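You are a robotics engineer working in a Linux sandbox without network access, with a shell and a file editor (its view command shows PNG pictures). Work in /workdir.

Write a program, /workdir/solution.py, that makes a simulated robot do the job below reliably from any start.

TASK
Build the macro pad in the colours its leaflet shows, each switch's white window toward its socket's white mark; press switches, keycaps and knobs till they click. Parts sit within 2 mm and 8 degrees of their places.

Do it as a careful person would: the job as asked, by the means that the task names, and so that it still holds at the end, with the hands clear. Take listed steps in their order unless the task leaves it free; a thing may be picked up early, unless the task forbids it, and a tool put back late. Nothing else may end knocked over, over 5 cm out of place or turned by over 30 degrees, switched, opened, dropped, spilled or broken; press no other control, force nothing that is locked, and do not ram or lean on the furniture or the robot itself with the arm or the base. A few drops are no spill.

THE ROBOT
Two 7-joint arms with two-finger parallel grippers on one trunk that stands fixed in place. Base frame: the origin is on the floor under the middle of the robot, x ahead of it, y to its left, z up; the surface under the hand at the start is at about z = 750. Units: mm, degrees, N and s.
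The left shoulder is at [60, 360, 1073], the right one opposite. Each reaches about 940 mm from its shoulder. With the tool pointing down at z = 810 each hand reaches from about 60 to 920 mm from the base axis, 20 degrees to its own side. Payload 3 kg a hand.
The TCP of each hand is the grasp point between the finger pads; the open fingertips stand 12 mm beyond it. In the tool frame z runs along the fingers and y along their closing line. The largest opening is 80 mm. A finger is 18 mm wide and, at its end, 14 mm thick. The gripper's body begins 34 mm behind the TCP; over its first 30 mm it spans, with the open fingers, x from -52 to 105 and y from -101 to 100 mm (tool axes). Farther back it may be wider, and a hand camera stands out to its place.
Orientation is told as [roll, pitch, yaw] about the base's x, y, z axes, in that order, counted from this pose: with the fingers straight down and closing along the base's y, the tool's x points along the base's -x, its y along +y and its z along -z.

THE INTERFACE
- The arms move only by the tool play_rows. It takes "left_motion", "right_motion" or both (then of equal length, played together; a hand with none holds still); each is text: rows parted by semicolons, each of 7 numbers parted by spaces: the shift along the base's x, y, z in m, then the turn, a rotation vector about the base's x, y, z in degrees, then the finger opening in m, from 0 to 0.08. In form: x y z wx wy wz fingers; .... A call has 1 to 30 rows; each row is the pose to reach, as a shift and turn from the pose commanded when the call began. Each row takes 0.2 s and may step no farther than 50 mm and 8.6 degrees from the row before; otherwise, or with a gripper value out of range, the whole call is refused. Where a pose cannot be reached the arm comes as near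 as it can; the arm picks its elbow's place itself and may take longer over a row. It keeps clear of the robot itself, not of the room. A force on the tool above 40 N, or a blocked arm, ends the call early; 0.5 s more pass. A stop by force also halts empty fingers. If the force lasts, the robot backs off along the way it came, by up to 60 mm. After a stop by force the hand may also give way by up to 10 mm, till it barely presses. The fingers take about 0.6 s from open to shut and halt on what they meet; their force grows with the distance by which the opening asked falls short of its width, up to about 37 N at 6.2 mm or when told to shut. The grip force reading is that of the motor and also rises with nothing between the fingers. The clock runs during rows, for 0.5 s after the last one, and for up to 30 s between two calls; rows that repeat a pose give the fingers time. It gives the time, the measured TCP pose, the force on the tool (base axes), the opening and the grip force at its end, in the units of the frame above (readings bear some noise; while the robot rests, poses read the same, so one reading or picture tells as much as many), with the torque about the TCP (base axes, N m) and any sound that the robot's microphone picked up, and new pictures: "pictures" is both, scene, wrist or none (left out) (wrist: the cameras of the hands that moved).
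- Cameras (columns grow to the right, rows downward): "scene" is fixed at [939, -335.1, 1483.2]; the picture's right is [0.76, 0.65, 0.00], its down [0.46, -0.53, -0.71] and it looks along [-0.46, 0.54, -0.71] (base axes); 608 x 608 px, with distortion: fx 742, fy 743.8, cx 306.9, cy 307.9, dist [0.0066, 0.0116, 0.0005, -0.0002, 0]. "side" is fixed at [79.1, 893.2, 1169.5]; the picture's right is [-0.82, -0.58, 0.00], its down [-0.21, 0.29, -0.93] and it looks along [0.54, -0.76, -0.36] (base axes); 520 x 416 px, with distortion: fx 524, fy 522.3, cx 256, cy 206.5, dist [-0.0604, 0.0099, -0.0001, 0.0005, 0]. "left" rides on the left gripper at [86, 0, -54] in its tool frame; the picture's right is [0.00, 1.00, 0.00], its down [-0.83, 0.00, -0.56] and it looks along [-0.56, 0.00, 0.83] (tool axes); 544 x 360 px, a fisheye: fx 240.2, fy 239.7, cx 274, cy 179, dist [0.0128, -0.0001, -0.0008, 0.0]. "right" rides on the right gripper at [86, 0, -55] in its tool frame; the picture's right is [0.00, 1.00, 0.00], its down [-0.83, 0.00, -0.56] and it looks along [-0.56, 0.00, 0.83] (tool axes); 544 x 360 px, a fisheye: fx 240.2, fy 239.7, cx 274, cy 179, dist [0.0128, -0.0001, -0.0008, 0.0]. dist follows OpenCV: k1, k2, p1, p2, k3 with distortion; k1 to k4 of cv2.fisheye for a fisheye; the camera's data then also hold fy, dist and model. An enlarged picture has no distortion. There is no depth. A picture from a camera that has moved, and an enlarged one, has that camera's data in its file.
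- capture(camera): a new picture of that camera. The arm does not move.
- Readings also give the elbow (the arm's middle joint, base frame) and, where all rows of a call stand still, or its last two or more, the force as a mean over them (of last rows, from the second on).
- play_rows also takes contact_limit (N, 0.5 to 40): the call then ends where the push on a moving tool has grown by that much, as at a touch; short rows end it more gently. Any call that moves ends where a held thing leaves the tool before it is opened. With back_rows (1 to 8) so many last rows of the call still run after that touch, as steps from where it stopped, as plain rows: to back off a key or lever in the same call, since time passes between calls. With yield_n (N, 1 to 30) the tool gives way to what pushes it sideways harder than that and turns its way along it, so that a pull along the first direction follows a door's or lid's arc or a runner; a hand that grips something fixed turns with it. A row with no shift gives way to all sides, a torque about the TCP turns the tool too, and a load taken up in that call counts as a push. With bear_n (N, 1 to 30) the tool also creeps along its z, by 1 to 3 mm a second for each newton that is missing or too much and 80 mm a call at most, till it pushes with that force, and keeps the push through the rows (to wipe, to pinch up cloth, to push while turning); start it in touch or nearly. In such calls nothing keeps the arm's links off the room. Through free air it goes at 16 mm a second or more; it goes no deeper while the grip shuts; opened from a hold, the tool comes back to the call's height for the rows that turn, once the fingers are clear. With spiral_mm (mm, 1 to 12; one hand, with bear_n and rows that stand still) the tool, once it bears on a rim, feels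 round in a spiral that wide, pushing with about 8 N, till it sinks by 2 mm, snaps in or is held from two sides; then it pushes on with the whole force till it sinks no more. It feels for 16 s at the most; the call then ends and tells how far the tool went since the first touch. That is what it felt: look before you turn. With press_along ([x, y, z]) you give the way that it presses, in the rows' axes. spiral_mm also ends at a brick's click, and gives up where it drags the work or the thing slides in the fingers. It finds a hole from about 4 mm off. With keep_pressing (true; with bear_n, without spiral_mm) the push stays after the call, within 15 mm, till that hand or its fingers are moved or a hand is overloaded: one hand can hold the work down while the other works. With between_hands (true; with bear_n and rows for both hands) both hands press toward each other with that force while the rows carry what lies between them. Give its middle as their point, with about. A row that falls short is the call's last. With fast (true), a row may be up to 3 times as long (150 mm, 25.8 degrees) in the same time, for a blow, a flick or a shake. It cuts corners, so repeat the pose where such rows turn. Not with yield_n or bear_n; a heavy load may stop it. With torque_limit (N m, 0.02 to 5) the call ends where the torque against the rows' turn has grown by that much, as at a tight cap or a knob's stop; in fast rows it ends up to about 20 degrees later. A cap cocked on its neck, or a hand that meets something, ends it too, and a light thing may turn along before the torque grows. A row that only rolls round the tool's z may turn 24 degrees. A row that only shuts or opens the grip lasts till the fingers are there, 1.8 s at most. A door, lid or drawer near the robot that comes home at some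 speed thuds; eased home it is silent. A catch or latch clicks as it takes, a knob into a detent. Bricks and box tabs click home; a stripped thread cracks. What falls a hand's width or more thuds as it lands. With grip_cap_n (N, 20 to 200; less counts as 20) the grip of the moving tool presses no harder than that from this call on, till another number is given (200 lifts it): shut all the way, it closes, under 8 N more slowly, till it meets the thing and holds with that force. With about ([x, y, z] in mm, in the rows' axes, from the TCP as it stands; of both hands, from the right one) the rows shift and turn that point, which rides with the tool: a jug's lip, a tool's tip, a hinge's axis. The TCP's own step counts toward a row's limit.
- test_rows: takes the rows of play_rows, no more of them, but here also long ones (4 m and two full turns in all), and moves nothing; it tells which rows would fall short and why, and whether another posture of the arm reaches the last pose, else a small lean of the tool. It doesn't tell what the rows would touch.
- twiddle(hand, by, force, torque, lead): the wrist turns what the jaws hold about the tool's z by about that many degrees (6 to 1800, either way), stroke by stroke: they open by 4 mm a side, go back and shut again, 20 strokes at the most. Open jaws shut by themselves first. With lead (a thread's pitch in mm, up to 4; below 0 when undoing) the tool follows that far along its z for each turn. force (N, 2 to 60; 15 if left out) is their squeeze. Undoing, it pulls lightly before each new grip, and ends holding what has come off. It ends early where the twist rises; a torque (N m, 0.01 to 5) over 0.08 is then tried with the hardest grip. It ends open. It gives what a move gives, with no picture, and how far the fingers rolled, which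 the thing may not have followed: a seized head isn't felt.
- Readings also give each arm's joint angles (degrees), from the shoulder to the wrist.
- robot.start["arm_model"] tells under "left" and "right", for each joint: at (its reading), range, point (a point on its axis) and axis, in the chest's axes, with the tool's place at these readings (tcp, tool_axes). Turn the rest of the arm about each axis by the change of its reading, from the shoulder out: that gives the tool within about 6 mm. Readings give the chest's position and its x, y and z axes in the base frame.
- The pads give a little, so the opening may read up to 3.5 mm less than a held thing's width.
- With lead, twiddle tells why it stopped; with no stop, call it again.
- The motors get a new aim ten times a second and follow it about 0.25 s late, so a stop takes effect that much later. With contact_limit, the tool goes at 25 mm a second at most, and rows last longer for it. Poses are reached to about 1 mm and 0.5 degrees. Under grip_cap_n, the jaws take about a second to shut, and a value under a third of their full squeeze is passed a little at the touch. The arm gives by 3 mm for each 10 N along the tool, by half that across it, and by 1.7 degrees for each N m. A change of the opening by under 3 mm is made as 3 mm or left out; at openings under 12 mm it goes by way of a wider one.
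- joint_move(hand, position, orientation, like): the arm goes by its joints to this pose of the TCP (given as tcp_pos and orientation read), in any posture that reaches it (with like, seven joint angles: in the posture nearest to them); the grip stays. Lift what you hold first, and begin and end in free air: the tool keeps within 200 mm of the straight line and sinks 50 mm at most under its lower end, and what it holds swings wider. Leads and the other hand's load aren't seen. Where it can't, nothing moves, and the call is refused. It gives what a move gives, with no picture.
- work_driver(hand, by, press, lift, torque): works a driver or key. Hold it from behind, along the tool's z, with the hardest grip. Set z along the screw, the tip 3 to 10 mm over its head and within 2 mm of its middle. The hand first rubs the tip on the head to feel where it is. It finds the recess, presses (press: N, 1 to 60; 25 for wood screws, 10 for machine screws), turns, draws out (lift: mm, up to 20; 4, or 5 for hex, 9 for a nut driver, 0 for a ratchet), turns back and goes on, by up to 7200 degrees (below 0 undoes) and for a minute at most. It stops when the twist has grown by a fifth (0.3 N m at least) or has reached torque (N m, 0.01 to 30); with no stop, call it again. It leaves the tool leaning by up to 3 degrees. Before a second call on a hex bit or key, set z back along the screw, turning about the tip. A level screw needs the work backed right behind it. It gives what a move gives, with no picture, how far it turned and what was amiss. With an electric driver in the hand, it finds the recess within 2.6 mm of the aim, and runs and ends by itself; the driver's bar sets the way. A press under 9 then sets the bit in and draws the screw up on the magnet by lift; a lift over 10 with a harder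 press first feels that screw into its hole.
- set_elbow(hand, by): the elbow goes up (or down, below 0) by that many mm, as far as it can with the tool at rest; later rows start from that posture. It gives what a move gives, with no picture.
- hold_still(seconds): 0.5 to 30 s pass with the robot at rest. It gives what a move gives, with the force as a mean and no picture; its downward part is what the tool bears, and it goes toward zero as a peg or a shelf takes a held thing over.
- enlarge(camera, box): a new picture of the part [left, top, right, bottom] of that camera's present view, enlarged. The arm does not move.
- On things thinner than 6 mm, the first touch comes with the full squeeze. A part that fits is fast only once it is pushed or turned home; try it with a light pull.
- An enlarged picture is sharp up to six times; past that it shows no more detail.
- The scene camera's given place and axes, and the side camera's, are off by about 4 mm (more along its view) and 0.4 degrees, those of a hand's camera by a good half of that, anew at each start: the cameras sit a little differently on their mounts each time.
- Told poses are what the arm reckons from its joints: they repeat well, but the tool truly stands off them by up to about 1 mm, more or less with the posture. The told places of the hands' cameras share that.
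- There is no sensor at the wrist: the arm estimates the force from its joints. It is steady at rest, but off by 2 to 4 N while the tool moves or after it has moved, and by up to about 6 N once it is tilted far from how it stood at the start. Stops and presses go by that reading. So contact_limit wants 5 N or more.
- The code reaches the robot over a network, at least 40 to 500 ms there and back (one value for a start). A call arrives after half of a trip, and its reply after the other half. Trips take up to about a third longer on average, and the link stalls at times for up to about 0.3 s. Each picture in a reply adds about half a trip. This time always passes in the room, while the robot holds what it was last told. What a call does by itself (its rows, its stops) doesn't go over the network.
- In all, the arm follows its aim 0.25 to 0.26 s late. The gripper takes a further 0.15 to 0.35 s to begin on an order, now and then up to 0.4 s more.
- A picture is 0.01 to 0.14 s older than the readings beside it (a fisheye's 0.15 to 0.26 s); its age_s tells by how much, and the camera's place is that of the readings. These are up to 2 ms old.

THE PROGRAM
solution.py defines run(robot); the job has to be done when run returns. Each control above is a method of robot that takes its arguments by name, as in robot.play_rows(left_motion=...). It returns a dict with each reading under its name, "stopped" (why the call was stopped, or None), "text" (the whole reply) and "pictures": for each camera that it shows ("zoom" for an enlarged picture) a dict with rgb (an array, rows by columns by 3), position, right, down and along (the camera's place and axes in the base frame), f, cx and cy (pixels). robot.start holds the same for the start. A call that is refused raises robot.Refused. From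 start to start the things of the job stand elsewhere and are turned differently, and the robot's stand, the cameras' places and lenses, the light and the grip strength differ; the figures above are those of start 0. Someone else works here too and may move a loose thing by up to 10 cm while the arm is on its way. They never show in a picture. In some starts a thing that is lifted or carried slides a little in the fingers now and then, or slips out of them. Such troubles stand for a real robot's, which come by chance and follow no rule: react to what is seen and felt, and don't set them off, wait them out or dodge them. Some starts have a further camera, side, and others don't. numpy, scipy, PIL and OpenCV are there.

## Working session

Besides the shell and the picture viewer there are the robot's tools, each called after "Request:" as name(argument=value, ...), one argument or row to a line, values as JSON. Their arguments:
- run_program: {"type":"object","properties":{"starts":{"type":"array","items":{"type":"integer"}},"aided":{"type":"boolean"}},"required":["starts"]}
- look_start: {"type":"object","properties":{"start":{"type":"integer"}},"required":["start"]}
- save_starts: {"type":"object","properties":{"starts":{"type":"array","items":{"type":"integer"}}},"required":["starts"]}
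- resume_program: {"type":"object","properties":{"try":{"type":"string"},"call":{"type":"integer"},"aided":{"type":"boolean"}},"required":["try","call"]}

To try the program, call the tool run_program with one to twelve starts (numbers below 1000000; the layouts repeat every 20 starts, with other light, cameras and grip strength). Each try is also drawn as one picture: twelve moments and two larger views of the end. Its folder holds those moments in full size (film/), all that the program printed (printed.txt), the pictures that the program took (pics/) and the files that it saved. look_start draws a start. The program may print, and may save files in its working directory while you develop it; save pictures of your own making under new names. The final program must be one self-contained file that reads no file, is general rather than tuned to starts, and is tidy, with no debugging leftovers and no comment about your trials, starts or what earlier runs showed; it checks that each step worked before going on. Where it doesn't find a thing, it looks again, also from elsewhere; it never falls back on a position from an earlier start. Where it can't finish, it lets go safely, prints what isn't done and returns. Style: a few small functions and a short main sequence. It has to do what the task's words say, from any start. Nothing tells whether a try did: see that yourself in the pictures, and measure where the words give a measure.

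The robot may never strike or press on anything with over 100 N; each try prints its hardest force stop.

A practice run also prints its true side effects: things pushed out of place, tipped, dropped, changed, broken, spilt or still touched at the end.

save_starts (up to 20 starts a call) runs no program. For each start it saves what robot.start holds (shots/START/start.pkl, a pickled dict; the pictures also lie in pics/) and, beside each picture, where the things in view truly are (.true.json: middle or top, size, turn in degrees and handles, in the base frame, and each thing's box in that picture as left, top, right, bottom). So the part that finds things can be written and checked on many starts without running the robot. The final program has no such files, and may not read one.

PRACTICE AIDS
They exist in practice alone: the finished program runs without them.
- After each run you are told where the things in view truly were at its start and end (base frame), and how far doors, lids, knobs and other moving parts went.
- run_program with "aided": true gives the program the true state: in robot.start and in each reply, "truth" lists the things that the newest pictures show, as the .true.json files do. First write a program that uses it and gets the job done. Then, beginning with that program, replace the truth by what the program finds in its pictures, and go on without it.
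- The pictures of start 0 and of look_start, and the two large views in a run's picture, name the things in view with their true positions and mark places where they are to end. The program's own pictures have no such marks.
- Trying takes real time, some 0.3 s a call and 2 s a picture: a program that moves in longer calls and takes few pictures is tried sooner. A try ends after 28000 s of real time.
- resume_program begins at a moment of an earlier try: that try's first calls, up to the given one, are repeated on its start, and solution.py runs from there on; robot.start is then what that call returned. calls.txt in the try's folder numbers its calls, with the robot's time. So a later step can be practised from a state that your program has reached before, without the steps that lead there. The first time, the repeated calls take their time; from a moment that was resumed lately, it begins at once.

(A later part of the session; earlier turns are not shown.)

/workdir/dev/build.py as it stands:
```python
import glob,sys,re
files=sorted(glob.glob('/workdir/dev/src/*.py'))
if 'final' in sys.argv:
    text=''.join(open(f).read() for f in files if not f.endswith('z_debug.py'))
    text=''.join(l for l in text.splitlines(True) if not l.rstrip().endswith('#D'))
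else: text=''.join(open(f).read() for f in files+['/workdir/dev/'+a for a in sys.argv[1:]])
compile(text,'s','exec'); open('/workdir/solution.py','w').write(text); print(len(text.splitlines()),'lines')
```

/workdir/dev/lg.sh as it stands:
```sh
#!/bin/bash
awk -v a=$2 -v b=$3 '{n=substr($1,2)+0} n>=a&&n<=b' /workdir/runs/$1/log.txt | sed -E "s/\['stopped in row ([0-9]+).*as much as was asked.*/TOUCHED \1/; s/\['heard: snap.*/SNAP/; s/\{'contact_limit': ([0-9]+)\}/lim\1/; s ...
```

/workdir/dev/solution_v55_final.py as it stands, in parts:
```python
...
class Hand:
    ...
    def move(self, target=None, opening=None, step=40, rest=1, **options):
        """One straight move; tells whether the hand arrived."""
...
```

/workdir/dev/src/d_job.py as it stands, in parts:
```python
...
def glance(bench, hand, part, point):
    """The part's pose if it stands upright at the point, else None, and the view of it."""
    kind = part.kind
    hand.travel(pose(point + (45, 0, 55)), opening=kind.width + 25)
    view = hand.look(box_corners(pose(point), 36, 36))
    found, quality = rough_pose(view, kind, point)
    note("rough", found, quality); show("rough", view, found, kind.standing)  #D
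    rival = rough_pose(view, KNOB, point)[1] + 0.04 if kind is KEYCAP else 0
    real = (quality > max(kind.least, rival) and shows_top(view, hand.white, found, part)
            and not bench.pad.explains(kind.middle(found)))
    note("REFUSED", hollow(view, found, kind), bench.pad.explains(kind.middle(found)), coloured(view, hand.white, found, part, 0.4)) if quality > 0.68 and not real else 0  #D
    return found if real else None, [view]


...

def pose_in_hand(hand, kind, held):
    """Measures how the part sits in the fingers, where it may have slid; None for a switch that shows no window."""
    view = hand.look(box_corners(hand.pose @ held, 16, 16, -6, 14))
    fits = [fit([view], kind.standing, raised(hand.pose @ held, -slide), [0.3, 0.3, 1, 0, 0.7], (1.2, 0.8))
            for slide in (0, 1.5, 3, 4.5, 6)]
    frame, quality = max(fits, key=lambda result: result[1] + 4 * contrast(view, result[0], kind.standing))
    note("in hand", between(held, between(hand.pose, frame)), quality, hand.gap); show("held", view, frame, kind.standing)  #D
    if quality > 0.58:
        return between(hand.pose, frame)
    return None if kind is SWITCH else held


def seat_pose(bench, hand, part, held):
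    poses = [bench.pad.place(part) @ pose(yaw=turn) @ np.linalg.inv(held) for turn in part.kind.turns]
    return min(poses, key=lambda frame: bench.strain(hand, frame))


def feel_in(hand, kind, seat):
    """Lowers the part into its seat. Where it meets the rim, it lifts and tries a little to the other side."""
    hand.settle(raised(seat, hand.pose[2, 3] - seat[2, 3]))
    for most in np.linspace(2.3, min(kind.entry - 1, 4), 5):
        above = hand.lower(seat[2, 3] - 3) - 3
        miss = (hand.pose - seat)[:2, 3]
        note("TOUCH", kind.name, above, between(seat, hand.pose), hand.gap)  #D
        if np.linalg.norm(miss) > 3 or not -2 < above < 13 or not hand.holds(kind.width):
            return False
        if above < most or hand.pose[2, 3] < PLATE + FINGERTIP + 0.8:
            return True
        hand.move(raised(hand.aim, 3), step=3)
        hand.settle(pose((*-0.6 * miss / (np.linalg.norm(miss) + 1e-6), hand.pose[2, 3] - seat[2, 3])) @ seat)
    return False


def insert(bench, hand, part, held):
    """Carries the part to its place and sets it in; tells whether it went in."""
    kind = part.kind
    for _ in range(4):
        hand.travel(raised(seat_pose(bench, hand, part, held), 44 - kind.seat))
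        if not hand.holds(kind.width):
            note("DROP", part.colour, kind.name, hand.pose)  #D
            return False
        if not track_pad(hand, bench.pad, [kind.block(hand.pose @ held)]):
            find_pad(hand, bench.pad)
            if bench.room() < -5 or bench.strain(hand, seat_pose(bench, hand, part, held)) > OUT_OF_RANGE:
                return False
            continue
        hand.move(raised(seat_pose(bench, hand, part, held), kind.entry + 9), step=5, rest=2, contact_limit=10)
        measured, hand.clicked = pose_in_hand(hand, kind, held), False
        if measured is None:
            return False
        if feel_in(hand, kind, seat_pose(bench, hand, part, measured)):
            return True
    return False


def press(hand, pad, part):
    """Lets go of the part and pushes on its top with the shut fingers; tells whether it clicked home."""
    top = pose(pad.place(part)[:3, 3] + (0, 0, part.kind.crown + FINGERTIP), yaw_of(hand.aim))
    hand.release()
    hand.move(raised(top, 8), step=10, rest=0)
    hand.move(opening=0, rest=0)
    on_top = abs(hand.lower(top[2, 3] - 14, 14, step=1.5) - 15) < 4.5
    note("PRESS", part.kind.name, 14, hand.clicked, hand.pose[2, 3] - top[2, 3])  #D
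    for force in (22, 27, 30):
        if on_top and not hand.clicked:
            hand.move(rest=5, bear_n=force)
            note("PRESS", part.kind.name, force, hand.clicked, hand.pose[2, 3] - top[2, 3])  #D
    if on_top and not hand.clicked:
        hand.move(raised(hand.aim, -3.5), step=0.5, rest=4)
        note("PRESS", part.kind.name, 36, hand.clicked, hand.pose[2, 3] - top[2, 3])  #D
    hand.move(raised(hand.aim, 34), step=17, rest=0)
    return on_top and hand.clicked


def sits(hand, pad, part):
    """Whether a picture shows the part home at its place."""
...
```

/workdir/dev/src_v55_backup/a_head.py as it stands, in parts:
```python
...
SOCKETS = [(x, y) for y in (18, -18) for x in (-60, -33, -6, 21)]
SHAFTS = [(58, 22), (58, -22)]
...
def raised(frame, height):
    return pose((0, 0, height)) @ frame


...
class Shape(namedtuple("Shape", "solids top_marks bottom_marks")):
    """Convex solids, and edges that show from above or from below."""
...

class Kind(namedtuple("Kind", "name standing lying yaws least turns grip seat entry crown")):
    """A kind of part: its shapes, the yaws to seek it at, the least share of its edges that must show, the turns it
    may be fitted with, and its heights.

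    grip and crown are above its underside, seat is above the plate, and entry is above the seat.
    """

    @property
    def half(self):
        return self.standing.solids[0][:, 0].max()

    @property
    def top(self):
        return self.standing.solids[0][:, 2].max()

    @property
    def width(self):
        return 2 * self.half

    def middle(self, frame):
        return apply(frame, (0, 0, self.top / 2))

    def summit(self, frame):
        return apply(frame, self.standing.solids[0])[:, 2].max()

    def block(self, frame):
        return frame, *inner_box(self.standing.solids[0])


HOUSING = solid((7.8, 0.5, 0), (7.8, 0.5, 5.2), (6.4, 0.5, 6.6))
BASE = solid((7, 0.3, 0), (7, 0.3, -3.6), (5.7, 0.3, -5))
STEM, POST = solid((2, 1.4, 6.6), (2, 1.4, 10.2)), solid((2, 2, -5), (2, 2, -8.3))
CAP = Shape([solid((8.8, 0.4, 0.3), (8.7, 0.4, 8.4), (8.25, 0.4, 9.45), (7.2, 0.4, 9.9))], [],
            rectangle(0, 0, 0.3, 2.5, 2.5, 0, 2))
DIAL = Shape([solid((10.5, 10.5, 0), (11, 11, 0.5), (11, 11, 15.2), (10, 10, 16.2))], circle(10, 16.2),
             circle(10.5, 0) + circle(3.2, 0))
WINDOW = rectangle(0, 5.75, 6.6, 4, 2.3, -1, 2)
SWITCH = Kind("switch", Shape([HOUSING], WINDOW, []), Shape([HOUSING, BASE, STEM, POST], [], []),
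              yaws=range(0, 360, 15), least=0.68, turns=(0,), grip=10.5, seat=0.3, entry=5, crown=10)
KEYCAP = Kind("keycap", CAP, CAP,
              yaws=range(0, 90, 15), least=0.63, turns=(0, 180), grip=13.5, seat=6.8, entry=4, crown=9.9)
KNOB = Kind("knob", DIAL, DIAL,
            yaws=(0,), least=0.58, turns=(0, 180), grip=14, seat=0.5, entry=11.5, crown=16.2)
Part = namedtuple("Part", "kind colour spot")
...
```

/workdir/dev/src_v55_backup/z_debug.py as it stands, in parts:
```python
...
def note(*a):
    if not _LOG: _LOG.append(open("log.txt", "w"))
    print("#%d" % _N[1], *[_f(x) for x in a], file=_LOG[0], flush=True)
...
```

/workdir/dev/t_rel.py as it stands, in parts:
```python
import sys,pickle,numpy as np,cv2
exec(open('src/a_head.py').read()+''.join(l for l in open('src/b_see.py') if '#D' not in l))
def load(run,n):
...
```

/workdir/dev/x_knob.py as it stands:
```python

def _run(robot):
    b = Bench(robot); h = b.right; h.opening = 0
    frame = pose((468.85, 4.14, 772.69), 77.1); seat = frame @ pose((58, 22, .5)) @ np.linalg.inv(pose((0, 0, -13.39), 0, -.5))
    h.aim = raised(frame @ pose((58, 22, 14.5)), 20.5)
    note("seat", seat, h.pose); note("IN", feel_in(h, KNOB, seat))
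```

```bash
cd /workdir/dev && python - <<'E'
p='src/a_head.py'; s=open(p).read()
def rep(a,b):
    global s
    assert s.count(a)==1,a
    s=s.replace(a,b)
rep('"name standing lying yaws least turns grip seat entry crown"','"name standing lying yaws least turns grip crown seat entry caught"')
rep('''    grip and crown are above its underside, seat is above the plate, and entry is above the seat.
''','''    grip and crown are above its underside and seat is above the plate. Above the seat, entry is where it meets the
    rim, and caught is where it counts as in, at the first try and at the last.
''')
rep('''Shape([HOUSING, BASE, STEM, POST], [], []),
              yaws=range(0, 360, 15), least=0.68, turns=(0,), grip=10.5, seat=0.3, entry=5, crown=10)''','''Shape([HOUSING, BASE, STEM, POST], [], []),
              yaws=range(0, 360, 15), least=0.68, turns=(0,), grip=10.5, crown=10, seat=0.3, entry=5, caught=(2.3, 4))''')
rep('''CAP, CAP,
              yaws=range(0, 90, 15), least=0.63, turns=(0, 180), grip=13.5, seat=6.8, entry=4, crown=9.9)''','''CAP, CAP, yaws=range(0, 90, 15), least=0.63, turns=(0, 180),
              grip=13.5, crown=9.9, seat=6.8, entry=4, caught=(2.3, 3))''')
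rep('''DIAL, DIAL,
            yaws=(0,), least=0.58, turns=(0, 180), grip=14, seat=0.5, entry=11.5, crown=16.2)''','''DIAL, DIAL, yaws=(0,), least=0.58, turns=(0, 180),
            grip=14, crown=16.2, seat=0.5, entry=11.5, caught=(4.7, 5.5))''')
open(p,'w').write(s)
p='src/d_job.py'; s=open(p).read()
rep('np.linspace(2.3, min(kind.entry - 1, 4), 5)','np.linspace(*kind.caught, 5)')
rep('hand.move(raised(top, 8), step=10, rest=0)','hand.move(raised(top, 9), step=10, rest=0)')
rep('''def pose_in_hand(hand, kind, held):
    """Measures how the part sits in the fingers, where it may have slid; None for a switch that shows no window."""''','''def pose_in_hand(hand, kind, held, trusted):
    """Measures how the part sits in the fingers, where it may have slid; else keeps its pose if trusted, or None."""''')
rep('''    return None if kind is SWITCH else held
''','''    return held if trusted else None
''')
rep('''    kind = part.kind
    for _ in range(4):
''','''    kind, trusted = part.kind, part.kind is not SWITCH
    for _ in range(4):
''')
rep('pose_in_hand(hand, kind, held), False','pose_in_hand(hand, kind, held, trusted), False')
rep('''        if feel_in(hand, kind, seat_pose(bench, hand, part, measured)):
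            return True
''','''        if feel_in(hand, kind, seat_pose(bench, hand, part, measured)):
            return True
        trusted = False
''')
open(p,'w').write(s)
E
cat >> x_knob.py <<'E'
    b.pad.frame = frame; note("PRESSED", press(h, b.pad, Part(KNOB, "gold", (58, 22)))); note("SITS", sits(h, b.pad, Part(KNOB, "gold", (58, 22))))
E
cat > x_back.py <<'E'

_seen, _pih, _ins, _now = set(), pose_in_hand, insert, [None]
def insert(b, h, part, held):
    _now[0] = part; return _ins(b, h, part, held)
def pose_in_hand(h, kind, held, trusted):
    p = _now[0]; key = (kind.name, p.spot)
    if key not in _seen and p.spot in (SOCKETS[1], SOCKETS[7], *SHAFTS):
        _seen.add(key); note("PUTBACK", kind.name); return None
    return _pih(h, kind, held, trusted)
E
python build.py x_knob.py
```

```text
1248 lines
```

Request:
resume_program(
  try="039_start236",
  call=525,
)

```text
start 236: the program ran to its end; ended at 892 s after 13 calls; force stops 0; side effects: none; picture: runs/044_start236/film.png
truly, at the start (base frame, mm): macro pad case middle [466.0, 1.0, 767.0], turned 75.0 degrees; red key switch middle [573.0, 325.0, 788.0], turned -88.0 degrees; white keycap middle [519.0, -186.0, 779.0], turned -90.0 degrees; red key switch middle [522.0, 273.0, 788.0], turned -88.0 degrees; yellow keycap middle [571.0, -235.0, 779.0], turned -90.0 degrees; red key switch middle [576.0, 225.0, 788.0], turned -88.0 degrees; orange keycap middle [519.0, -284.0, 779.0], turned -90.0 degrees; red key switch middle [526.0, 173.0, 788.0], turned -88.0 degrees; pink keycap middle [571.0, -137.0, 779.0], turned -90.0 degrees; blue key switch middle [521.0, 323.0, 788.0], turned -88.0 degrees; green keycap middle [571.0, -284.0, 779.0], turned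 -90.0 degrees; blue key switch middle [574.0, 275.0, 788.0], turned -88.0 degrees; teal keycap middle [519.0, -137.0, 779.0], turned -90.0 degrees; blue key switch middle [524.0, 223.0, 788.0], turned -88.0 degrees; purple keycap middle [571.0, -186.0, 779.0], turned -90.0 degrees; blue key switch middle [578.0, 175.0, 788.0], turned -88.0 degrees
truly, at the end (base frame, mm): macro pad case middle [467.0, 3.0, 767.0], turned 76.0 degrees; white keycap middle [435.0, -50.0, 784.0], turned -103.0 degrees; red key switch middle [435.0, -50.0, 774.0], turned 76.0 degrees; yellow keycap middle [442.0, -24.0, 784.0], turned -13.0 degrees; red key switch middle [449.0, 2.0, 774.0], turned 76.0 degrees; orange keycap middle [449.0, 2.0, 784.0], turned -104.0 degrees; red key switch middle [455.0, 28.0, 774.0], turned 76.0 degrees; pink keycap middle [455.0, 28.0, 784.0], turned -13.0 degrees; blue key switch middle [490.0, 19.0, 774.0], turned 76.0 degrees; green keycap middle [470.0, -59.0, 784.0], turned -103.0 degrees; blue key switch middle [470.0, -59.0, 774.0], turned 76.0 degrees; teal keycap middle [477.0, -33.0, 784.0], turned -103.0 degrees; blue key switch middle [477.0, -33.0, 774.0], turned 76.0 degrees; purple keycap middle [483.0, -7.0, 784.0], turned -13.0 degrees; blue key switch middle [483.0, -7.0, 774.0], turned 76.0 degrees; black keycap middle [490.0, 19.0, 784.0], turned -103.0 degrees
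```

```bash
cd /workdir/dev && ./lg.sh 044_start236 0 40 170; python build.py x_back.py
```

```text
#0 seat [460.38 65.7 786.58|r0.0 p0.5 y77.1] [459.9 65.8 808.3|r-0.4 p0.1 y77.2]
#1. r [460.6 66.6 808.2|r0.0 p0.4 y77.2] err [-0.23  1.11  0.51] gap 21.2 F [-0.6, -0.2, 1.2]  
#2. r [460.4 65.1 808.1|r0.0 p0.4 y77.1] err [-0.21  0.51  0.31] gap 21.2 F [-0.1, 0.4, 0.6]  
#3. r [460.4 65.1 790.9|r0.0 p0.3 y77.1] err [-0.21  0.51  7.63] gap 21.4 F [-0.2, -0.6, 2.1] lim7 TOUCHED 13
#3 TOUCH knob 4.32 [-0.62 -0.15 4.32|r-0.0 p-0.2 y0.0] 21.4
#3 IN True
#4. r [459.9 65.4 790.3|r-0.3 p0.7 y77.1] err [-0.5  0.3 -0.6] gap 26.4 F [-0.2, 0.3, 0.8]  
#5. r [460.1 65.2 809.5|r0.0 p0.3 y77.1] err [-0.25 -0.39 -0.89] gap 26.4 F [-0.3, 1.4, -0.7]  
#6. r [460.1 65.4 809.4|r0.0 p0.3 y77.1] err [-0.25 -0.19 -0.99] gap 0.0 F [-0.6, 1.0, -0.6]  
#7. r [460.8 66.0 802.5|r0.0 p0.4 y77.1] err [ 0.45  0.41 14.12] gap 0.0 F [-0.2, -1.3, 2.6] lim14 TOUCHED 10
#7 PRESS knob 14 False 1.11
#8. r [460.5 65.9 800.9|r-0.1 p0.3 y77.2] err [-0.3 -0.1 -1.6] gap 0.0 F [-4.8, -6.5, 23.9] {'bear_n': 22} SNAP
#8 PRESS knob 22 True -0.49
#9. r [460.0 65.8 826.0|r0.0 p0.3 y77.2] err [ -0.8  -0.2 -10.5] gap 0.0 F [-1.1, 0.1, -0.5]  
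#9 PRESSED True
#10. r [461.0 65.8 813.8|r-0.3 p0.1 y77.1] err [0.65 0.21 0.61] gap 29.9 F [-1.6, -1.1, 1.2]  
#11 SITS knob [-0.04 -2.03 -1.5|r0.0 p0.0 y-0.5] 0.85
#11 SITS False
1250 lines
```

Request:
run_program(
  starts=[236],
  aided=true,
)

```text
start 236: the program ran to its end; ended at 1252 s after 733 calls; force stops 0; side effects: none; picture: runs/045_start236/film.png
truly, at the start (base frame, mm): macro pad case middle [466.0, 1.0, 767.0], turned 75.0 degrees; red key switch middle [573.0, 325.0, 788.0], turned -88.0 degrees; white keycap middle [519.0, -186.0, 779.0], turned -90.0 degrees; red key switch middle [522.0, 273.0, 788.0], turned -88.0 degrees; yellow keycap middle [571.0, -235.0, 779.0], turned -90.0 degrees; red key switch middle [576.0, 225.0, 788.0], turned -88.0 degrees; orange keycap middle [519.0, -284.0, 779.0], turned -90.0 degrees; red key switch middle [526.0, 173.0, 788.0], turned -88.0 degrees; pink keycap middle [571.0, -137.0, 779.0], turned -90.0 degrees; blue key switch middle [521.0, 323.0, 788.0], turned -88.0 degrees; green keycap middle [571.0, -284.0, 779.0], turned -90.0 degrees; blue key switch middle [574.0, 275.0, 788.0], turned -88.0 degrees; teal keycap middle [519.0, -137.0, 779.0], turned -90.0 degrees; blue key switch middle [524.0, 223.0, 788.0], turned -88.0 degrees; purple keycap middle [571.0, -186.0, 779.0], turned -90.0 degrees; blue key switch middle [578.0, 175.0, 788.0], turned -88.0 degrees
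truly, at the end (base frame, mm): macro pad case middle [467.0, 1.0, 767.0], turned 75.0 degrees; red key switch middle [441.0, -26.0, 774.0], turned 75.0 degrees; white keycap middle [434.0, -52.0, 784.0], turned -15.0 degrees; red key switch middle [434.0, -52.0, 774.0], turned 75.0 degrees; yellow keycap middle [441.0, -26.0, 784.0], turned -15.0 degrees; red key switch middle [448.0, 0.0, 774.0], turned 75.0 degrees; orange keycap middle [448.0, 0.0, 784.0], turned -105.0 degrees; red key switch middle [454.0, 26.0, 774.0], turned 75.0 degrees; pink keycap middle [454.0, 26.0, 784.0], turned -14.0 degrees; blue key switch middle [476.0, -35.0, 774.0], turned 75.0 degrees; green keycap middle [469.0, -61.0, 784.0], turned -105.0 degrees; blue key switch middle [469.0, -61.0, 774.0], turned 75.0 degrees; teal keycap middle [476.0, -35.0, 784.0], turned -105.0 degrees; blue key switch middle [489.0, 17.0, 774.0], turned 75.0 degrees; purple keycap middle [482.0, -9.0, 784.0], turned -15.0 degrees; blue key switch middle [482.0, -9.0, 774.0], turned 75.0 degrees
The macro pad is built.
```

```bash
cd /workdir/dev && python build.py final; python rec.py 045_start236 0 900 160
```

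```text
1147 lines

#62 = redsw st4 r89 f87 
#86 = redsw sn st5 r86 f87 t1.1 CLICK 
#149 = redsw st1 r87 #161 L82(525,173,789)t1 Tt0 TURN p0>0 
#176 = redsw sn35 #189 L88(340,150,761)t0 Tt0 f89 t1.5 CLICK 
#208 = bluesw st4 r88 f88 t4.7 t1.8 CLICK 
#294 = bluesw st2 r85 f87 
#318 = bluesw sn st1 r85 f84 t2.2 CLICK 
#381 = yellowke st2 r89 f83 
#402 = yellowke sn st4 r94 f80 t1.1 CLICK 
#568 = blackke st6 r94 f91 
#589 = blackke sn st6 r51 r93 f78 t1.2 CLICK 
#622 = goldkn st6 r74 f67 
#645 = goldkn sn st1 r75 f69 t1.6 CLICK 
#675 = silverkn st6 r78 f65 
#698 = silverkn sn st6 r83 f76 t2.0 CLICK
```

```bash
cd /workdir/dev && python build.py final && awk 'length>120' ../solution.py; grep -n "note(\|show(\|#D\|open(\|pickle\|truth" ../solution.py; cp ../solution.py solution_v56_final.py; cp -r src src_v56_backup; md5sum ../solution.py; grep -n "#" ../solution.py
```

```text
1147 lines
065d942ffaab9ac782feefcb6ee7ebe7  ../solution.py
33:# Geometry
78:# Shapes. An edge is two points and a sign: 1 if dark inside, -1 if bright inside, 0 for any change of colour.
185:# Seeing
562:# Moving
688:# Getting ready
789:# Seeking
862:# Picking up
1018:# Fitting
```

Request:
run_program(
  starts=[244,245,246,247,248,249,250,251,252,253,254,255],
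)

```text
start 244: the program ran to its end; ended at 836 s after 522 calls; force stops 1, the hardest at 40 N; side effects: none; picture: runs/046_start244/film.png
truly, at the start (base frame, mm): macro pad case middle [533.0, 191.0, 767.0], turned -167.0 degrees; red key switch middle [621.0, 530.0, 788.0], turned -90.0 degrees; white keycap middle [569.0, 14.0, 779.0], turned -90.0 degrees; red key switch middle [569.0, 480.0, 788.0], turned -90.0 degrees; yellow keycap middle [621.0, -35.0, 779.0], turned -90.0 degrees; red key switch middle [621.0, 430.0, 788.0], turned -90.0 degrees; orange keycap middle [569.0, -84.0, 779.0], turned -90.0 degrees; red key switch middle [569.0, 380.0, 788.0], turned -90.0 degrees; pink keycap middle [621.0, 63.0, 779.0], turned -90.0 degrees; blue key switch middle [569.0, 530.0, 788.0], turned -90.0 degrees; green keycap middle [621.0, -84.0, 779.0], turned -90.0 degrees; blue key switch middle [621.0, 480.0, 788.0], turned -90.0 degrees; teal keycap middle [569.0, 63.0, 779.0], turned -90.0 degrees; blue key switch middle [569.0, 430.0, 788.0], turned -90.0 degrees; purple keycap middle [621.0, 14.0, 779.0], turned -90.0 degrees; blue key switch middle [621.0, 380.0, 788.0], turned -90.0 degrees
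truly, at the end (base frame, mm): macro pad case middle [534.0, 190.0, 767.0], turned -168.0 degrees; red key switch middle [543.0, 174.0, 774.0], turned -168.0 degrees; white keycap middle [596.0, 185.0, 784.0], turned -78.0 degrees; red key switch middle [570.0, 180.0, 774.0], turned -168.0 degrees; yellow keycap middle [570.0, 180.0, 784.0], turned -78.0 degrees; red key switch middle [596.0, 185.0, 774.0], turned -168.0 degrees; orange keycap middle [543.0, 174.0, 784.0], turned 12.0 degrees; red key switch middle [517.0, 169.0, 774.0], turned -168.0 degrees; pink keycap middle [517.0, 169.0, 784.0], turned -78.0 degrees; blue key switch middle [509.0, 204.0, 774.0], turned -168.0 degrees; green keycap middle [588.0, 221.0, 784.0], turned 12.0 degrees; blue key switch middle [536.0, 209.0, 774.0], turned -168.0 degrees; teal keycap middle [562.0, 215.0, 784.0], turned 12.0 degrees; blue key switch middle [562.0, 215.0, 774.0], turned -168.0 degrees; purple keycap middle [536.0, 209.0, 784.0], turned -78.0 degrees; blue key switch middle [588.0, 221.0, 774.0], turned -168.0 degrees
The macro pad is built.

start 245: the program ran to its end; ended at 875 s after 491 calls; force stops 0; side effects: none; picture: runs/046_start245/film.png
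truly, at the start (base frame, mm): macro pad case middle [613.0, 219.0, 767.0], turned -104.0 degrees; red key switch middle [671.0, 530.0, 788.0], turned -90.0 degrees; white keycap middle [619.0, 14.0, 779.0], turned -90.0 degrees; red key switch middle [619.0, 480.0, 788.0], turned -90.0 degrees; yellow keycap middle [671.0, -35.0, 779.0], turned -90.0 degrees; red key switch middle [671.0, 430.0, 788.0], turned -90.0 degrees; orange keycap middle [619.0, -84.0, 779.0], turned -90.0 degrees; red key switch middle [619.0, 380.0, 788.0], turned -90.0 degrees; pink keycap middle [671.0, 63.0, 779.0], turned -90.0 degrees; blue key switch middle [619.0, 530.0, 788.0], turned -90.0 degrees; green keycap middle [671.0, -84.0, 779.0], turned -90.0 degrees; blue key switch middle [671.0, 480.0, 788.0], turned -90.0 degrees; teal keycap middle [619.0, 63.0, 779.0], turned -90.0 degrees; blue key switch middle [619.0, 430.0, 788.0], turned -90.0 degrees; purple keycap middle [671.0, 14.0, 779.0], turned -90.0 degrees; blue key switch middle [671.0, 380.0, 788.0], turned -90.0 degrees
truly, at the end (base frame, mm): macro pad case middle [612.0, 219.0, 767.0], turned -104.0 degrees; red key switch middle [624.0, 194.0, 774.0], turned -105.0 degrees; white keycap middle [644.0, 272.0, 784.0], turned 166.0 degrees; red key switch middle [631.0, 220.0, 774.0], turned -104.0 degrees; yellow keycap middle [638.0, 246.0, 784.0], turned 166.0 degrees; red key switch middle [638.0, 246.0, 774.0], turned -104.0 degrees; orange keycap middle [631.0, 220.0, 784.0], turned 166.0 degrees; red key switch middle [644.0, 272.0, 774.0], turned -104.0 degrees; pink keycap middle [624.0, 194.0, 784.0], turned 165.0 degrees; blue key switch middle [610.0, 281.0, 774.0], turned -104.0 degrees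; green keycap middle [610.0, 281.0, 784.0], turned 165.0 degrees; blue key switch middle [603.0, 255.0, 774.0], turned -104.0 degrees; teal keycap middle [603.0, 255.0, 784.0], turned 165.0 degrees; blue key switch middle [596.0, 229.0, 774.0], turned -104.0 degrees; purple keycap middle [596.0, 229.0, 784.0], turned 165.0 degrees; blue key switch middle [589.0, 203.0, 774.0], turned -104.0 degrees
The macro pad is built.

start 246: the program ran to its end; ended at 917 s after 541 calls; force stops 0; side effects: none; picture: runs/046_start246/film.png
truly, at the start (base frame, mm): macro pad case middle [531.0, 139.0, 767.0], turned 163.0 degrees; red key switch middle [621.0, 430.0, 788.0], turned -90.0 degrees; white keycap middle [569.0, -86.0, 779.0], turned -90.0 degrees; red key switch middle [569.0, 380.0, 788.0], turned -90.0 degrees; yellow keycap middle [621.0, -135.0, 779.0], turned -90.0 degrees; red key switch middle [621.0, 330.0, 788.0], turned -90.0 degrees; orange keycap middle [569.0, -184.0, 779.0], turned -90.0 degrees; red key switch middle [569.0, 280.0, 788.0], turned -90.0 degrees; pink keycap middle [621.0, -37.0, 779.0], turned -90.0 degrees; blue key switch middle [569.0, 430.0, 788.0], turned -90.0 degrees; green keycap middle [621.0, -184.0, 779.0], turned -90.0 degrees; blue key switch middle [621.0, 380.0, 788.0], turned -90.0 degrees; teal keycap middle [569.0, -37.0, 779.0], turned -90.0 degrees; blue key switch middle [569.0, 330.0, 788.0], turned -90.0 degrees; purple keycap middle [621.0, -86.0, 779.0], turned -90.0 degrees; blue key switch middle [621.0, 280.0, 788.0], turned -90.0 degrees
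truly, at the end (base frame, mm): macro pad case middle [531.0, 139.0, 767.0], turned 163.0 degrees; red key switch middle [532.0, 120.0, 774.0], turned 163.0 degrees; white keycap middle [583.0, 105.0, 784.0], turned -106.0 degrees; red key switch middle [558.0, 112.0, 774.0], turned 163.0 degrees; yellow keycap middle [558.0, 112.0, 784.0], turned 73.0 degrees; red key switch middle [583.0, 105.0, 774.0], turned 163.0 degrees; orange keycap middle [532.0, 120.0, 784.0], turned -16.0 degrees; red key switch middle [506.0, 128.0, 774.0], turned 163.0 degrees; pink keycap middle [506.0, 128.0, 784.0], turned -17.0 degrees; blue key switch middle [568.0, 147.0, 774.0], turned 163.0 degrees; green keycap middle [594.0, 139.0, 784.0], turned -17.0 degrees; blue key switch middle [594.0, 139.0, 774.0], turned 163.0 degrees; teal keycap middle [568.0, 147.0, 784.0], turned -16.0 degrees; blue key switch middle [516.0, 162.0, 774.0], turned 163.0 degrees; purple keycap middle [542.0, 154.0, 784.0], turned 74.0 degrees; blue key switch middle [542.0, 154.0, 774.0], turned 163.0 degrees
The macro pad is built.

start 247: the program ran to its end; ended at 1432 s after 881 calls; force stops 1, the hardest at 40 N; side effects: none; picture: runs/046_start247/film.png
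truly, at the start (base frame, mm): macro pad case middle [507.0, 134.0, 767.0], turned -37.0 degrees; red key switch middle [571.0, 430.0, 788.0], turned -90.0 degrees; white keycap middle [519.0, -86.0, 779.0], turned -90.0 degrees; red key switch middle [519.0, 380.0, 788.0], turned -90.0 degrees; yellow keycap middle [571.0, -135.0, 779.0], turned -90.0 degrees; red key switch middle [571.0, 330.0, 788.0], turned -90.0 degrees; orange keycap middle [519.0, -184.0, 779.0], turned -90.0 degrees; red key switch middle [519.0, 280.0, 788.0], turned -90.0 degrees; pink keycap middle [571.0, -37.0, 779.0], turned -90.0 degrees; blue key switch middle [519.0, 430.0, 788.0], turned -90.0 degrees; green keycap middle [571.0, -184.0, 779.0], turned -90.0 degrees; blue key switch middle [571.0, 380.0, 788.0], turned -90.0 degrees; teal keycap middle [519.0, -37.0, 779.0], turned -90.0 degrees; blue key switch middle [519.0, 330.0, 788.0], turned -90.0 degrees; purple keycap middle [571.0, -86.0, 779.0], turned -90.0 degrees; blue key switch middle [571.0, 280.0, 788.0], turned -90.0 degrees
truly, at the end (base frame, mm): macro pad case middle [507.0, 133.0, 767.0], turned -37.0 degrees; red key switch middle [492.0, 167.0, 774.0], turned -37.0 degrees; white keycap middle [471.0, 184.0, 784.0], turned -128.0 degrees; red key switch middle [471.0, 184.0, 774.0], turned -38.0 degrees; yellow keycap middle [492.0, 167.0, 784.0], turned 53.0 degrees; red key switch middle [535.0, 134.0, 774.0], turned -38.0 degrees; orange keycap middle [514.0, 151.0, 784.0], turned -38.0 degrees; red key switch middle [514.0, 151.0, 774.0], turned -37.0 degrees; pink keycap middle [535.0, 134.0, 784.0], turned -128.0 degrees; blue key switch middle [470.0, 139.0, 774.0], turned -37.0 degrees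; green keycap middle [449.0, 155.0, 784.0], turned -38.0 degrees; blue key switch middle [449.0, 155.0, 774.0], turned -37.0 degrees; teal keycap middle [470.0, 139.0, 784.0], turned -38.0 degrees; blue key switch middle [513.0, 106.0, 774.0], turned -37.0 degrees; purple keycap middle [492.0, 122.0, 784.0], turned 52.0 degrees; blue key switch middle [492.0, 122.0, 774.0], turned -38.0 degrees
The macro pad is built.

start 248: the program ran to its end; ended at 1053 s after 560 calls; force stops 1, the hardest at 48 N; side effects: none; picture: runs/046_start248/film.png
truly, at the start (base frame, mm): macro pad case middle [492.0, 81.0, 767.0], turned -106.0 degrees; red key switch middle [571.0, 380.0, 788.0], turned -90.0 degrees; white keycap middle [519.0, -136.0, 779.0], turned -90.0 degrees; red key switch middle [519.0, 330.0, 788.0], turned -90.0 degrees; yellow keycap middle [571.0, -185.0, 779.0], turned -90.0 degrees; red key switch middle [571.0, 280.0, 788.0], turned -90.0 degrees; orange keycap middle [519.0, -234.0, 779.0], turned -90.0 degrees; red key switch middle [519.0, 230.0, 788.0], turned -90.0 degrees; pink keycap middle [571.0, -87.0, 779.0], turned -90.0 degrees; blue key switch middle [519.0, 380.0, 788.0], turned -90.0 degrees; green keycap middle [571.0, -234.0, 779.0], turned -90.0 degrees; blue key switch middle [571.0, 330.0, 788.0], turned -90.0 degrees; teal keycap middle [519.0, -87.0, 779.0], turned -90.0 degrees; blue key switch middle [519.0, 280.0, 788.0], turned -90.0 degrees; purple keycap middle [571.0, -136.0, 779.0], turned -90.0 degrees; blue key switch middle [571.0, 230.0, 788.0], turned -90.0 degrees
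truly, at the end (base frame, mm): macro pad case middle [492.0, 80.0, 767.0], turned -106.0 degrees; red key switch middle [518.0, 107.0, 774.0], turned -106.0 degrees; white keycap middle [526.0, 133.0, 784.0], turned -16.0 degrees; red key switch middle [526.0, 133.0, 774.0], turned -106.0 degrees; yellow keycap middle [518.0, 107.0, 784.0], turned -16.0 degrees; red key switch middle [511.0, 81.0, 774.0], turned -107.0 degrees; orange keycap middle [511.0, 81.0, 784.0], turned -106.0 degrees; red key switch middle [503.0, 55.0, 774.0], turned -106.0 degrees; pink keycap middle [503.0, 55.0, 784.0], turned -16.0 degrees; blue key switch middle [469.0, 65.0, 774.0], turned -106.0 degrees; green keycap middle [491.0, 143.0, 784.0], turned -106.0 degrees; blue key switch middle [491.0, 143.0, 774.0], turned -106.0 degrees; teal keycap middle [484.0, 117.0, 784.0], turned -106.0 degrees; blue key switch middle [484.0, 117.0, 774.0], turned -106.0 degrees; purple keycap middle [476.0, 91.0, 784.0], turned -16.0 degrees; blue key switch middle [476.0, 91.0, 774.0], turned -106.0 degrees
The macro pad is built.

start 249: the program ran to its end; ended at 1195 s after 653 calls; force stops 1, the hardest at 40 N; side effects: none; picture: runs/046_start249/film.png
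truly, at the start (base frame, mm): macro pad case middle [537.0, 79.0, 767.0], turned 86.0 degrees; red key switch middle [621.0, 380.0, 788.0], turned -90.0 degrees; white keycap middle [569.0, -136.0, 779.0], turned -90.0 degrees; red key switch middle [569.0, 330.0, 788.0], turned -90.0 degrees; yellow keycap middle [621.0, -185.0, 779.0], turned -90.0 degrees; red key switch middle [621.0, 280.0, 788.0], turned -90.0 degrees; orange keycap middle [569.0, -234.0, 779.0], turned -90.0 degrees; red key switch middle [569.0, 230.0, 788.0], turned -90.0 degrees; pink keycap middle [621.0, -87.0, 779.0], turned -90.0 degrees; blue key switch middle [569.0, 380.0, 788.0], turned -90.0 degrees; green keycap middle [621.0, -234.0, 779.0], turned -90.0 degrees; blue key switch middle [621.0, 330.0, 788.0], turned -90.0 degrees; teal keycap middle [569.0, -87.0, 779.0], turned -90.0 degrees; blue key switch middle [569.0, 280.0, 788.0], turned -90.0 degrees; purple keycap middle [621.0, -136.0, 779.0], turned -90.0 degrees; blue key switch middle [621.0, 230.0, 788.0], turned -90.0 degrees
truly, at the end (base frame, mm): macro pad case middle [538.0, 80.0, 767.0], turned 87.0 degrees; red key switch middle [518.0, 48.0, 774.0], turned 87.0 degrees; white keycap middle [517.0, 21.0, 784.0], turned -3.0 degrees; red key switch middle [520.0, 75.0, 774.0], turned 87.0 degrees; yellow keycap middle [518.0, 48.0, 784.0], turned -3.0 degrees; red key switch middle [517.0, 21.0, 774.0], turned 87.0 degrees; orange keycap middle [520.0, 75.0, 784.0], turned -94.0 degrees; red key switch middle [522.0, 102.0, 774.0], turned 87.0 degrees; pink keycap middle [522.0, 102.0, 784.0], turned -3.0 degrees; blue key switch middle [557.0, 100.0, 774.0], turned 87.0 degrees; green keycap middle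 [553.0, 19.0, 784.0], turned -3.0 degrees; blue key switch middle [556.0, 73.0, 774.0], turned 87.0 degrees; teal keycap middle [554.0, 46.0, 784.0], turned -93.0 degrees; blue key switch middle [554.0, 46.0, 774.0], turned 87.0 degrees; purple keycap middle [556.0, 73.0, 784.0], turned -4.0 degrees; blue key switch middle [553.0, 19.0, 774.0], turned 87.0 degrees
The macro pad is built.

start 250: the program ran to its end; ended at 873 s after 532 calls; force stops 0; side effects: none; picture: runs/046_start250/film.png
truly, at the start (base frame, mm): macro pad case middle [462.0, 126.0, 767.0], turned -61.0 degrees; red key switch middle [571.0, 436.0, 788.0], turned -90.0 degrees; white keycap middle [519.0, -86.0, 779.0], turned -90.0 degrees; red key switch middle [519.0, 387.0, 788.0], turned -90.0 degrees; yellow keycap middle [571.0, -135.0, 779.0], turned -90.0 degrees; red key switch middle [571.0, 336.0, 788.0], turned -90.0 degrees; orange keycap middle [519.0, -184.0, 779.0], turned -90.0 degrees; red key switch middle [519.0, 287.0, 788.0], turned -90.0 degrees; pink keycap middle [571.0, -37.0, 779.0], turned -90.0 degrees; blue key switch middle [519.0, 437.0, 788.0], turned -90.0 degrees; green keycap middle [571.0, -184.0, 779.0], turned -90.0 degrees; blue key switch middle [571.0, 386.0, 788.0], turned -90.0 degrees; teal keycap middle [519.0, -37.0, 779.0], turned -90.0 degrees; blue key switch middle [519.0, 337.0, 788.0], turned -90.0 degrees; purple keycap middle [571.0, -86.0, 779.0], turned -90.0 degrees; blue key switch middle [571.0, 286.0, 788.0], turned -90.0 degrees
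truly, at the end (base frame, mm): macro pad case middle [461.0, 126.0, 767.0], turned -61.0 degrees; red key switch middle [460.0, 164.0, 774.0], turned -61.0 degrees; white keycap middle [447.0, 188.0, 784.0], turned -151.0 degrees; red key switch middle [447.0, 188.0, 774.0], turned -61.0 degrees; yellow keycap middle [460.0, 164.0, 784.0], turned 29.0 degrees; red key switch middle [473.0, 140.0, 774.0], turned -61.0 degrees; orange keycap middle [473.0, 140.0, 784.0], turned -61.0 degrees; red key switch middle [486.0, 117.0, 774.0], turned -61.0 degrees; pink keycap middle [486.0, 117.0, 784.0], turned 28.0 degrees; blue key switch middle [455.0, 99.0, 774.0], turned -61.0 degrees; green keycap middle [416.0, 170.0, 784.0], turned -61.0 degrees; blue key switch middle [442.0, 123.0, 774.0], turned -61.0 degrees; teal keycap middle [429.0, 147.0, 784.0], turned -61.0 degrees; blue key switch middle [429.0, 147.0, 774.0], turned -61.0 degrees; purple keycap middle [442.0, 123.0, 784.0], turned 28.0 degrees; blue key switch middle [416.0, 170.0, 774.0], turned -61.0 degrees
The macro pad is built.

start 251: the program ran to its end; ended at 1017 s after 590 calls; force stops 1, the hardest at 40 N; side effects: none; picture: runs/046_start251/film.png
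truly, at the start (base frame, mm): macro pad case middle [500.0, 233.0, 767.0], turned 77.0 degrees; red key switch middle [571.0, 530.0, 788.0], turned -90.0 degrees; white keycap middle [519.0, 14.0, 779.0], turned -90.0 degrees; red key switch middle [519.0, 480.0, 788.0], turned -90.0 degrees; yellow keycap middle [571.0, -35.0, 779.0], turned -90.0 degrees; red key switch middle [571.0, 430.0, 788.0], turned -90.0 degrees; orange keycap middle [519.0, -84.0, 779.0], turned -90.0 degrees; red key switch middle [519.0, 380.0, 788.0], turned -90.0 degrees; pink keycap middle [571.0, 63.0, 779.0], turned -90.0 degrees; blue key switch middle [519.0, 530.0, 788.0], turned -90.0 degrees; green keycap middle [571.0, -84.0, 779.0], turned -90.0 degrees; blue key switch middle [571.0, 480.0, 788.0], turned -90.0 degrees; teal keycap middle [519.0, 63.0, 779.0], turned -90.0 degrees; blue key switch middle [519.0, 430.0, 788.0], turned -90.0 degrees; purple keycap middle [571.0, 14.0, 779.0], turned -90.0 degrees; blue key switch middle [571.0, 380.0, 788.0], turned -90.0 degrees
truly, at the end (base frame, mm): macro pad case middle [500.0, 234.0, 767.0], turned 77.0 degrees; red key switch middle [487.0, 258.0, 774.0], turned 76.0 degrees; white keycap middle [468.0, 180.0, 784.0], turned 167.0 degrees; red key switch middle [481.0, 232.0, 774.0], turned 77.0 degrees; yellow keycap middle [475.0, 206.0, 784.0], turned 166.0 degrees; red key switch middle [475.0, 206.0, 774.0], turned 76.0 degrees; orange keycap middle [481.0, 232.0, 784.0], turned 166.0 degrees; red key switch middle [468.0, 180.0, 774.0], turned 76.0 degrees; pink keycap middle [487.0, 258.0, 784.0], turned 166.0 degrees; blue key switch middle [503.0, 171.0, 774.0], turned 76.0 degrees; green keycap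 middle [503.0, 171.0, 784.0], turned -103.0 degrees; blue key switch middle [522.0, 250.0, 774.0], turned 76.0 degrees; teal keycap middle [510.0, 197.0, 784.0], turned -103.0 degrees; blue key switch middle [516.0, 224.0, 774.0], turned 76.0 degrees; purple keycap middle [516.0, 224.0, 784.0], turned 166.0 degrees; blue key switch middle [510.0, 197.0, 774.0], turned 77.0 degrees
Not finished: the gold knob is not to be found. Still to fit: gold knob, silver knob.

start 252: the program ran to its end; ended at 832 s after 532 calls; force stops 0; side effects: none; picture: runs/046_start252/film.png
truly, at the start (base frame, mm): macro pad case middle [547.0, 160.0, 767.0], turned -42.0 degrees; red key switch middle [624.0, 513.0, 788.0], turned -89.0 degrees; white keycap middle [569.0, -36.0, 779.0], turned -90.0 degrees; red key switch middle [573.0, 462.0, 788.0], turned -89.0 degrees; yellow keycap middle [621.0, -85.0, 779.0], turned -90.0 degrees; red key switch middle [626.0, 413.0, 788.0], turned -89.0 degrees; orange keycap middle [569.0, -134.0, 779.0], turned -90.0 degrees; red key switch middle [575.0, 362.0, 788.0], turned -89.0 degrees; pink keycap middle [621.0, 13.0, 779.0], turned -90.0 degrees; blue key switch middle [572.0, 512.0, 788.0], turned -89.0 degrees; green keycap middle [621.0, -134.0, 779.0], turned -90.0 degrees; blue key switch middle [625.0, 463.0, 788.0], turned -89.0 degrees; teal keycap middle [569.0, 13.0, 779.0], turned -90.0 degrees; blue key switch middle [574.0, 412.0, 788.0], turned -89.0 degrees; purple keycap middle [621.0, -36.0, 779.0], turned -90.0 degrees; blue key switch middle [627.0, 363.0, 788.0], turned -89.0 degrees
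truly, at the end (base frame, mm): macro pad case middle [547.0, 160.0, 767.0], turned -42.0 degrees; red key switch middle [554.0, 178.0, 774.0], turned -42.0 degrees; white keycap middle [514.0, 214.0, 784.0], turned -132.0 degrees; red key switch middle [534.0, 196.0, 774.0], turned -42.0 degrees; yellow keycap middle [534.0, 196.0, 784.0], turned -132.0 degrees; red key switch middle [514.0, 214.0, 774.0], turned -42.0 degrees; orange keycap middle [554.0, 178.0, 784.0], turned -132.0 degrees; red key switch middle [574.0, 160.0, 774.0], turned -42.0 degrees; pink keycap middle [574.0, 160.0, 784.0], turned -132.0 degrees; blue key switch middle [510.0, 169.0, 774.0], turned -42.0 degrees; green keycap middle [490.0, 187.0, 784.0], turned 49.0 degrees; blue key switch middle [490.0, 187.0, 774.0], turned -42.0 degrees; teal keycap middle [510.0, 169.0, 784.0], turned -41.0 degrees; blue key switch middle [550.0, 133.0, 774.0], turned -42.0 degrees; purple keycap middle [530.0, 151.0, 784.0], turned -132.0 degrees; blue key switch middle [530.0, 151.0, 774.0], turned -42.0 degrees
The macro pad is built.

start 253: the program ran to its end; ended at 994 s after 529 calls; force stops 0; side effects: none; picture: runs/046_start253/film.png
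truly, at the start (base frame, mm): macro pad case middle [586.0, 37.0, 767.0], turned -19.0 degrees; red key switch middle [677.0, 380.0, 788.0], turned -91.0 degrees; white keycap middle [619.0, -136.0, 779.0], turned -90.0 degrees; red key switch middle [624.0, 331.0, 788.0], turned -91.0 degrees; yellow keycap middle [671.0, -185.0, 779.0], turned -90.0 degrees; red key switch middle [675.0, 280.0, 788.0], turned -91.0 degrees; orange keycap middle [619.0, -234.0, 779.0], turned -90.0 degrees; red key switch middle [623.0, 231.0, 788.0], turned -91.0 degrees; pink keycap middle [671.0, -87.0, 779.0], turned -90.0 degrees; blue key switch middle [625.0, 381.0, 788.0], turned -91.0 degrees; green keycap middle [671.0, -234.0, 779.0], turned -90.0 degrees; blue key switch middle [676.0, 330.0, 788.0], turned -91.0 degrees; teal keycap middle [619.0, -87.0, 779.0], turned -90.0 degrees; blue key switch middle [624.0, 281.0, 788.0], turned -91.0 degrees; purple keycap middle [671.0, -136.0, 779.0], turned -90.0 degrees; blue key switch middle [675.0, 230.0, 788.0], turned -91.0 degrees
truly, at the end (base frame, mm): macro pad case middle [587.0, 37.0, 767.0], turned -19.0 degrees; red key switch middle [612.0, 47.0, 774.0], turned -19.0 degrees; white keycap middle [536.0, 73.0, 784.0], turned 71.0 degrees; red key switch middle [536.0, 73.0, 774.0], turned -19.0 degrees; yellow keycap middle [561.0, 64.0, 784.0], turned -19.0 degrees; red key switch middle [587.0, 55.0, 774.0], turned -19.0 degrees; orange keycap middle [587.0, 55.0, 784.0], turned -20.0 degrees; red key switch middle [561.0, 64.0, 774.0], turned -19.0 degrees; pink keycap middle [612.0, 47.0, 784.0], turned 71.0 degrees; blue key switch middle [524.0, 39.0, 774.0], turned -19.0 degrees; green keycap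 middle [524.0, 39.0, 784.0], turned -19.0 degrees; blue key switch middle [601.0, 13.0, 774.0], turned -19.0 degrees; teal keycap middle [550.0, 30.0, 784.0], turned -19.0 degrees; blue key switch middle [575.0, 21.0, 774.0], turned -19.0 degrees; purple keycap middle [575.0, 21.0, 784.0], turned 71.0 degrees; blue key switch middle [550.0, 30.0, 774.0], turned -19.0 degrees
The macro pad is built.

start 254: the program ran to its end; ended at 883 s after 529 calls; force stops 0; side effects: none; picture: runs/046_start254/film.png
truly, at the start (base frame, mm): macro pad case middle [551.0, 32.0, 767.0], turned -103.0 degrees; red key switch middle [571.0, 330.0, 788.0], turned -90.0 degrees; white keycap middle [519.0, -186.0, 779.0], turned -90.0 degrees; red key switch middle [519.0, 280.0, 788.0], turned -90.0 degrees; yellow keycap middle [571.0, -235.0, 779.0], turned -90.0 degrees; red key switch middle [571.0, 230.0, 788.0], turned -90.0 degrees; orange keycap middle [519.0, -284.0, 779.0], turned -90.0 degrees; red key switch middle [519.0, 180.0, 788.0], turned -90.0 degrees; pink keycap middle [571.0, -137.0, 779.0], turned -90.0 degrees; blue key switch middle [519.0, 330.0, 788.0], turned -90.0 degrees; green keycap middle [571.0, -284.0, 779.0], turned -90.0 degrees; blue key switch middle [571.0, 280.0, 788.0], turned -90.0 degrees; teal keycap middle [519.0, -137.0, 779.0], turned -90.0 degrees; blue key switch middle [519.0, 230.0, 788.0], turned -90.0 degrees; purple keycap middle [571.0, -186.0, 779.0], turned -90.0 degrees; blue key switch middle [571.0, 180.0, 788.0], turned -90.0 degrees
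truly, at the end (base frame, mm): macro pad case middle [525.0, 33.0, 767.0], turned -100.0 degrees; red key switch middle [539.0, 10.0, 774.0], turned -100.0 degrees; white keycap middle [553.0, 89.0, 784.0], turned -100.0 degrees; red key switch middle [553.0, 89.0, 774.0], turned -100.0 degrees; yellow keycap middle [548.0, 63.0, 784.0], turned -10.0 degrees; red key switch middle [548.0, 63.0, 774.0], turned -100.0 degrees; orange keycap middle [543.0, 36.0, 784.0], turned -100.0 degrees; red key switch middle [543.0, 36.0, 774.0], turned -100.0 degrees; pink keycap middle [539.0, 10.0, 784.0], turned -10.0 degrees; blue key switch middle [503.0, 16.0, 774.0], turned -100.0 degrees; green keycap middle [517.0, 96.0, 784.0], turned -100.0 degrees; blue key switch middle [508.0, 42.0, 774.0], turned -100.0 degrees; teal keycap middle [513.0, 69.0, 784.0], turned -100.0 degrees; blue key switch middle [517.0, 96.0, 774.0], turned -100.0 degrees; purple keycap middle [508.0, 42.0, 784.0], turned -10.0 degrees; blue key switch middle [513.0, 69.0, 774.0], turned -100.0 degrees
The macro pad is built.

start 255: the program ran to its end; ended at 910 s after 525 calls; force stops 0; side effects: none; picture: runs/046_start255/film.png
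truly, at the start (base frame, mm): macro pad case middle [513.0, 130.0, 767.0], turned 140.0 degrees; red key switch middle [571.0, 430.0, 788.0], turned -90.0 degrees; white keycap middle [522.0, -96.0, 779.0], turned -90.0 degrees; red key switch middle [519.0, 380.0, 788.0], turned -90.0 degrees; yellow keycap middle [574.0, -145.0, 779.0], turned -90.0 degrees; red key switch middle [571.0, 330.0, 788.0], turned -90.0 degrees; orange keycap middle [523.0, -194.0, 779.0], turned -90.0 degrees; red key switch middle [519.0, 280.0, 788.0], turned -90.0 degrees; pink keycap middle [574.0, -47.0, 779.0], turned -90.0 degrees; blue key switch middle [519.0, 430.0, 788.0], turned -90.0 degrees; green keycap middle [575.0, -194.0, 779.0], turned -90.0 degrees; blue key switch middle [571.0, 380.0, 788.0], turned -90.0 degrees; teal keycap middle [522.0, -47.0, 779.0], turned -90.0 degrees; blue key switch middle [519.0, 330.0, 788.0], turned -90.0 degrees; purple keycap middle [574.0, -96.0, 779.0], turned -90.0 degrees; blue key switch middle [571.0, 280.0, 788.0], turned -90.0 degrees
truly, at the end (base frame, mm): macro pad case middle [513.0, 129.0, 767.0], turned 140.0 degrees; red key switch middle [485.0, 129.0, 774.0], turned 140.0 degrees; white keycap middle [547.0, 77.0, 784.0], turned -130.0 degrees; red key switch middle [547.0, 77.0, 774.0], turned 140.0 degrees; yellow keycap middle [526.0, 94.0, 784.0], turned 50.0 degrees; red key switch middle [526.0, 94.0, 774.0], turned 140.0 degrees; orange keycap middle [506.0, 112.0, 784.0], turned -40.0 degrees; red key switch middle [506.0, 112.0, 774.0], turned 140.0 degrees; pink keycap middle [485.0, 129.0, 784.0], turned -41.0 degrees; blue key switch middle [570.0, 104.0, 774.0], turned 140.0 degrees; green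 keycap middle [570.0, 104.0, 784.0], turned -41.0 degrees; blue key switch middle [550.0, 122.0, 774.0], turned 140.0 degrees; teal keycap middle [550.0, 122.0, 784.0], turned -40.0 degrees; blue key switch middle [529.0, 139.0, 774.0], turned 140.0 degrees; purple keycap middle [529.0, 139.0, 784.0], turned 49.0 degrees; blue key switch middle [509.0, 157.0, 774.0], turned 140.0 degrees
The macro pad is built.
```

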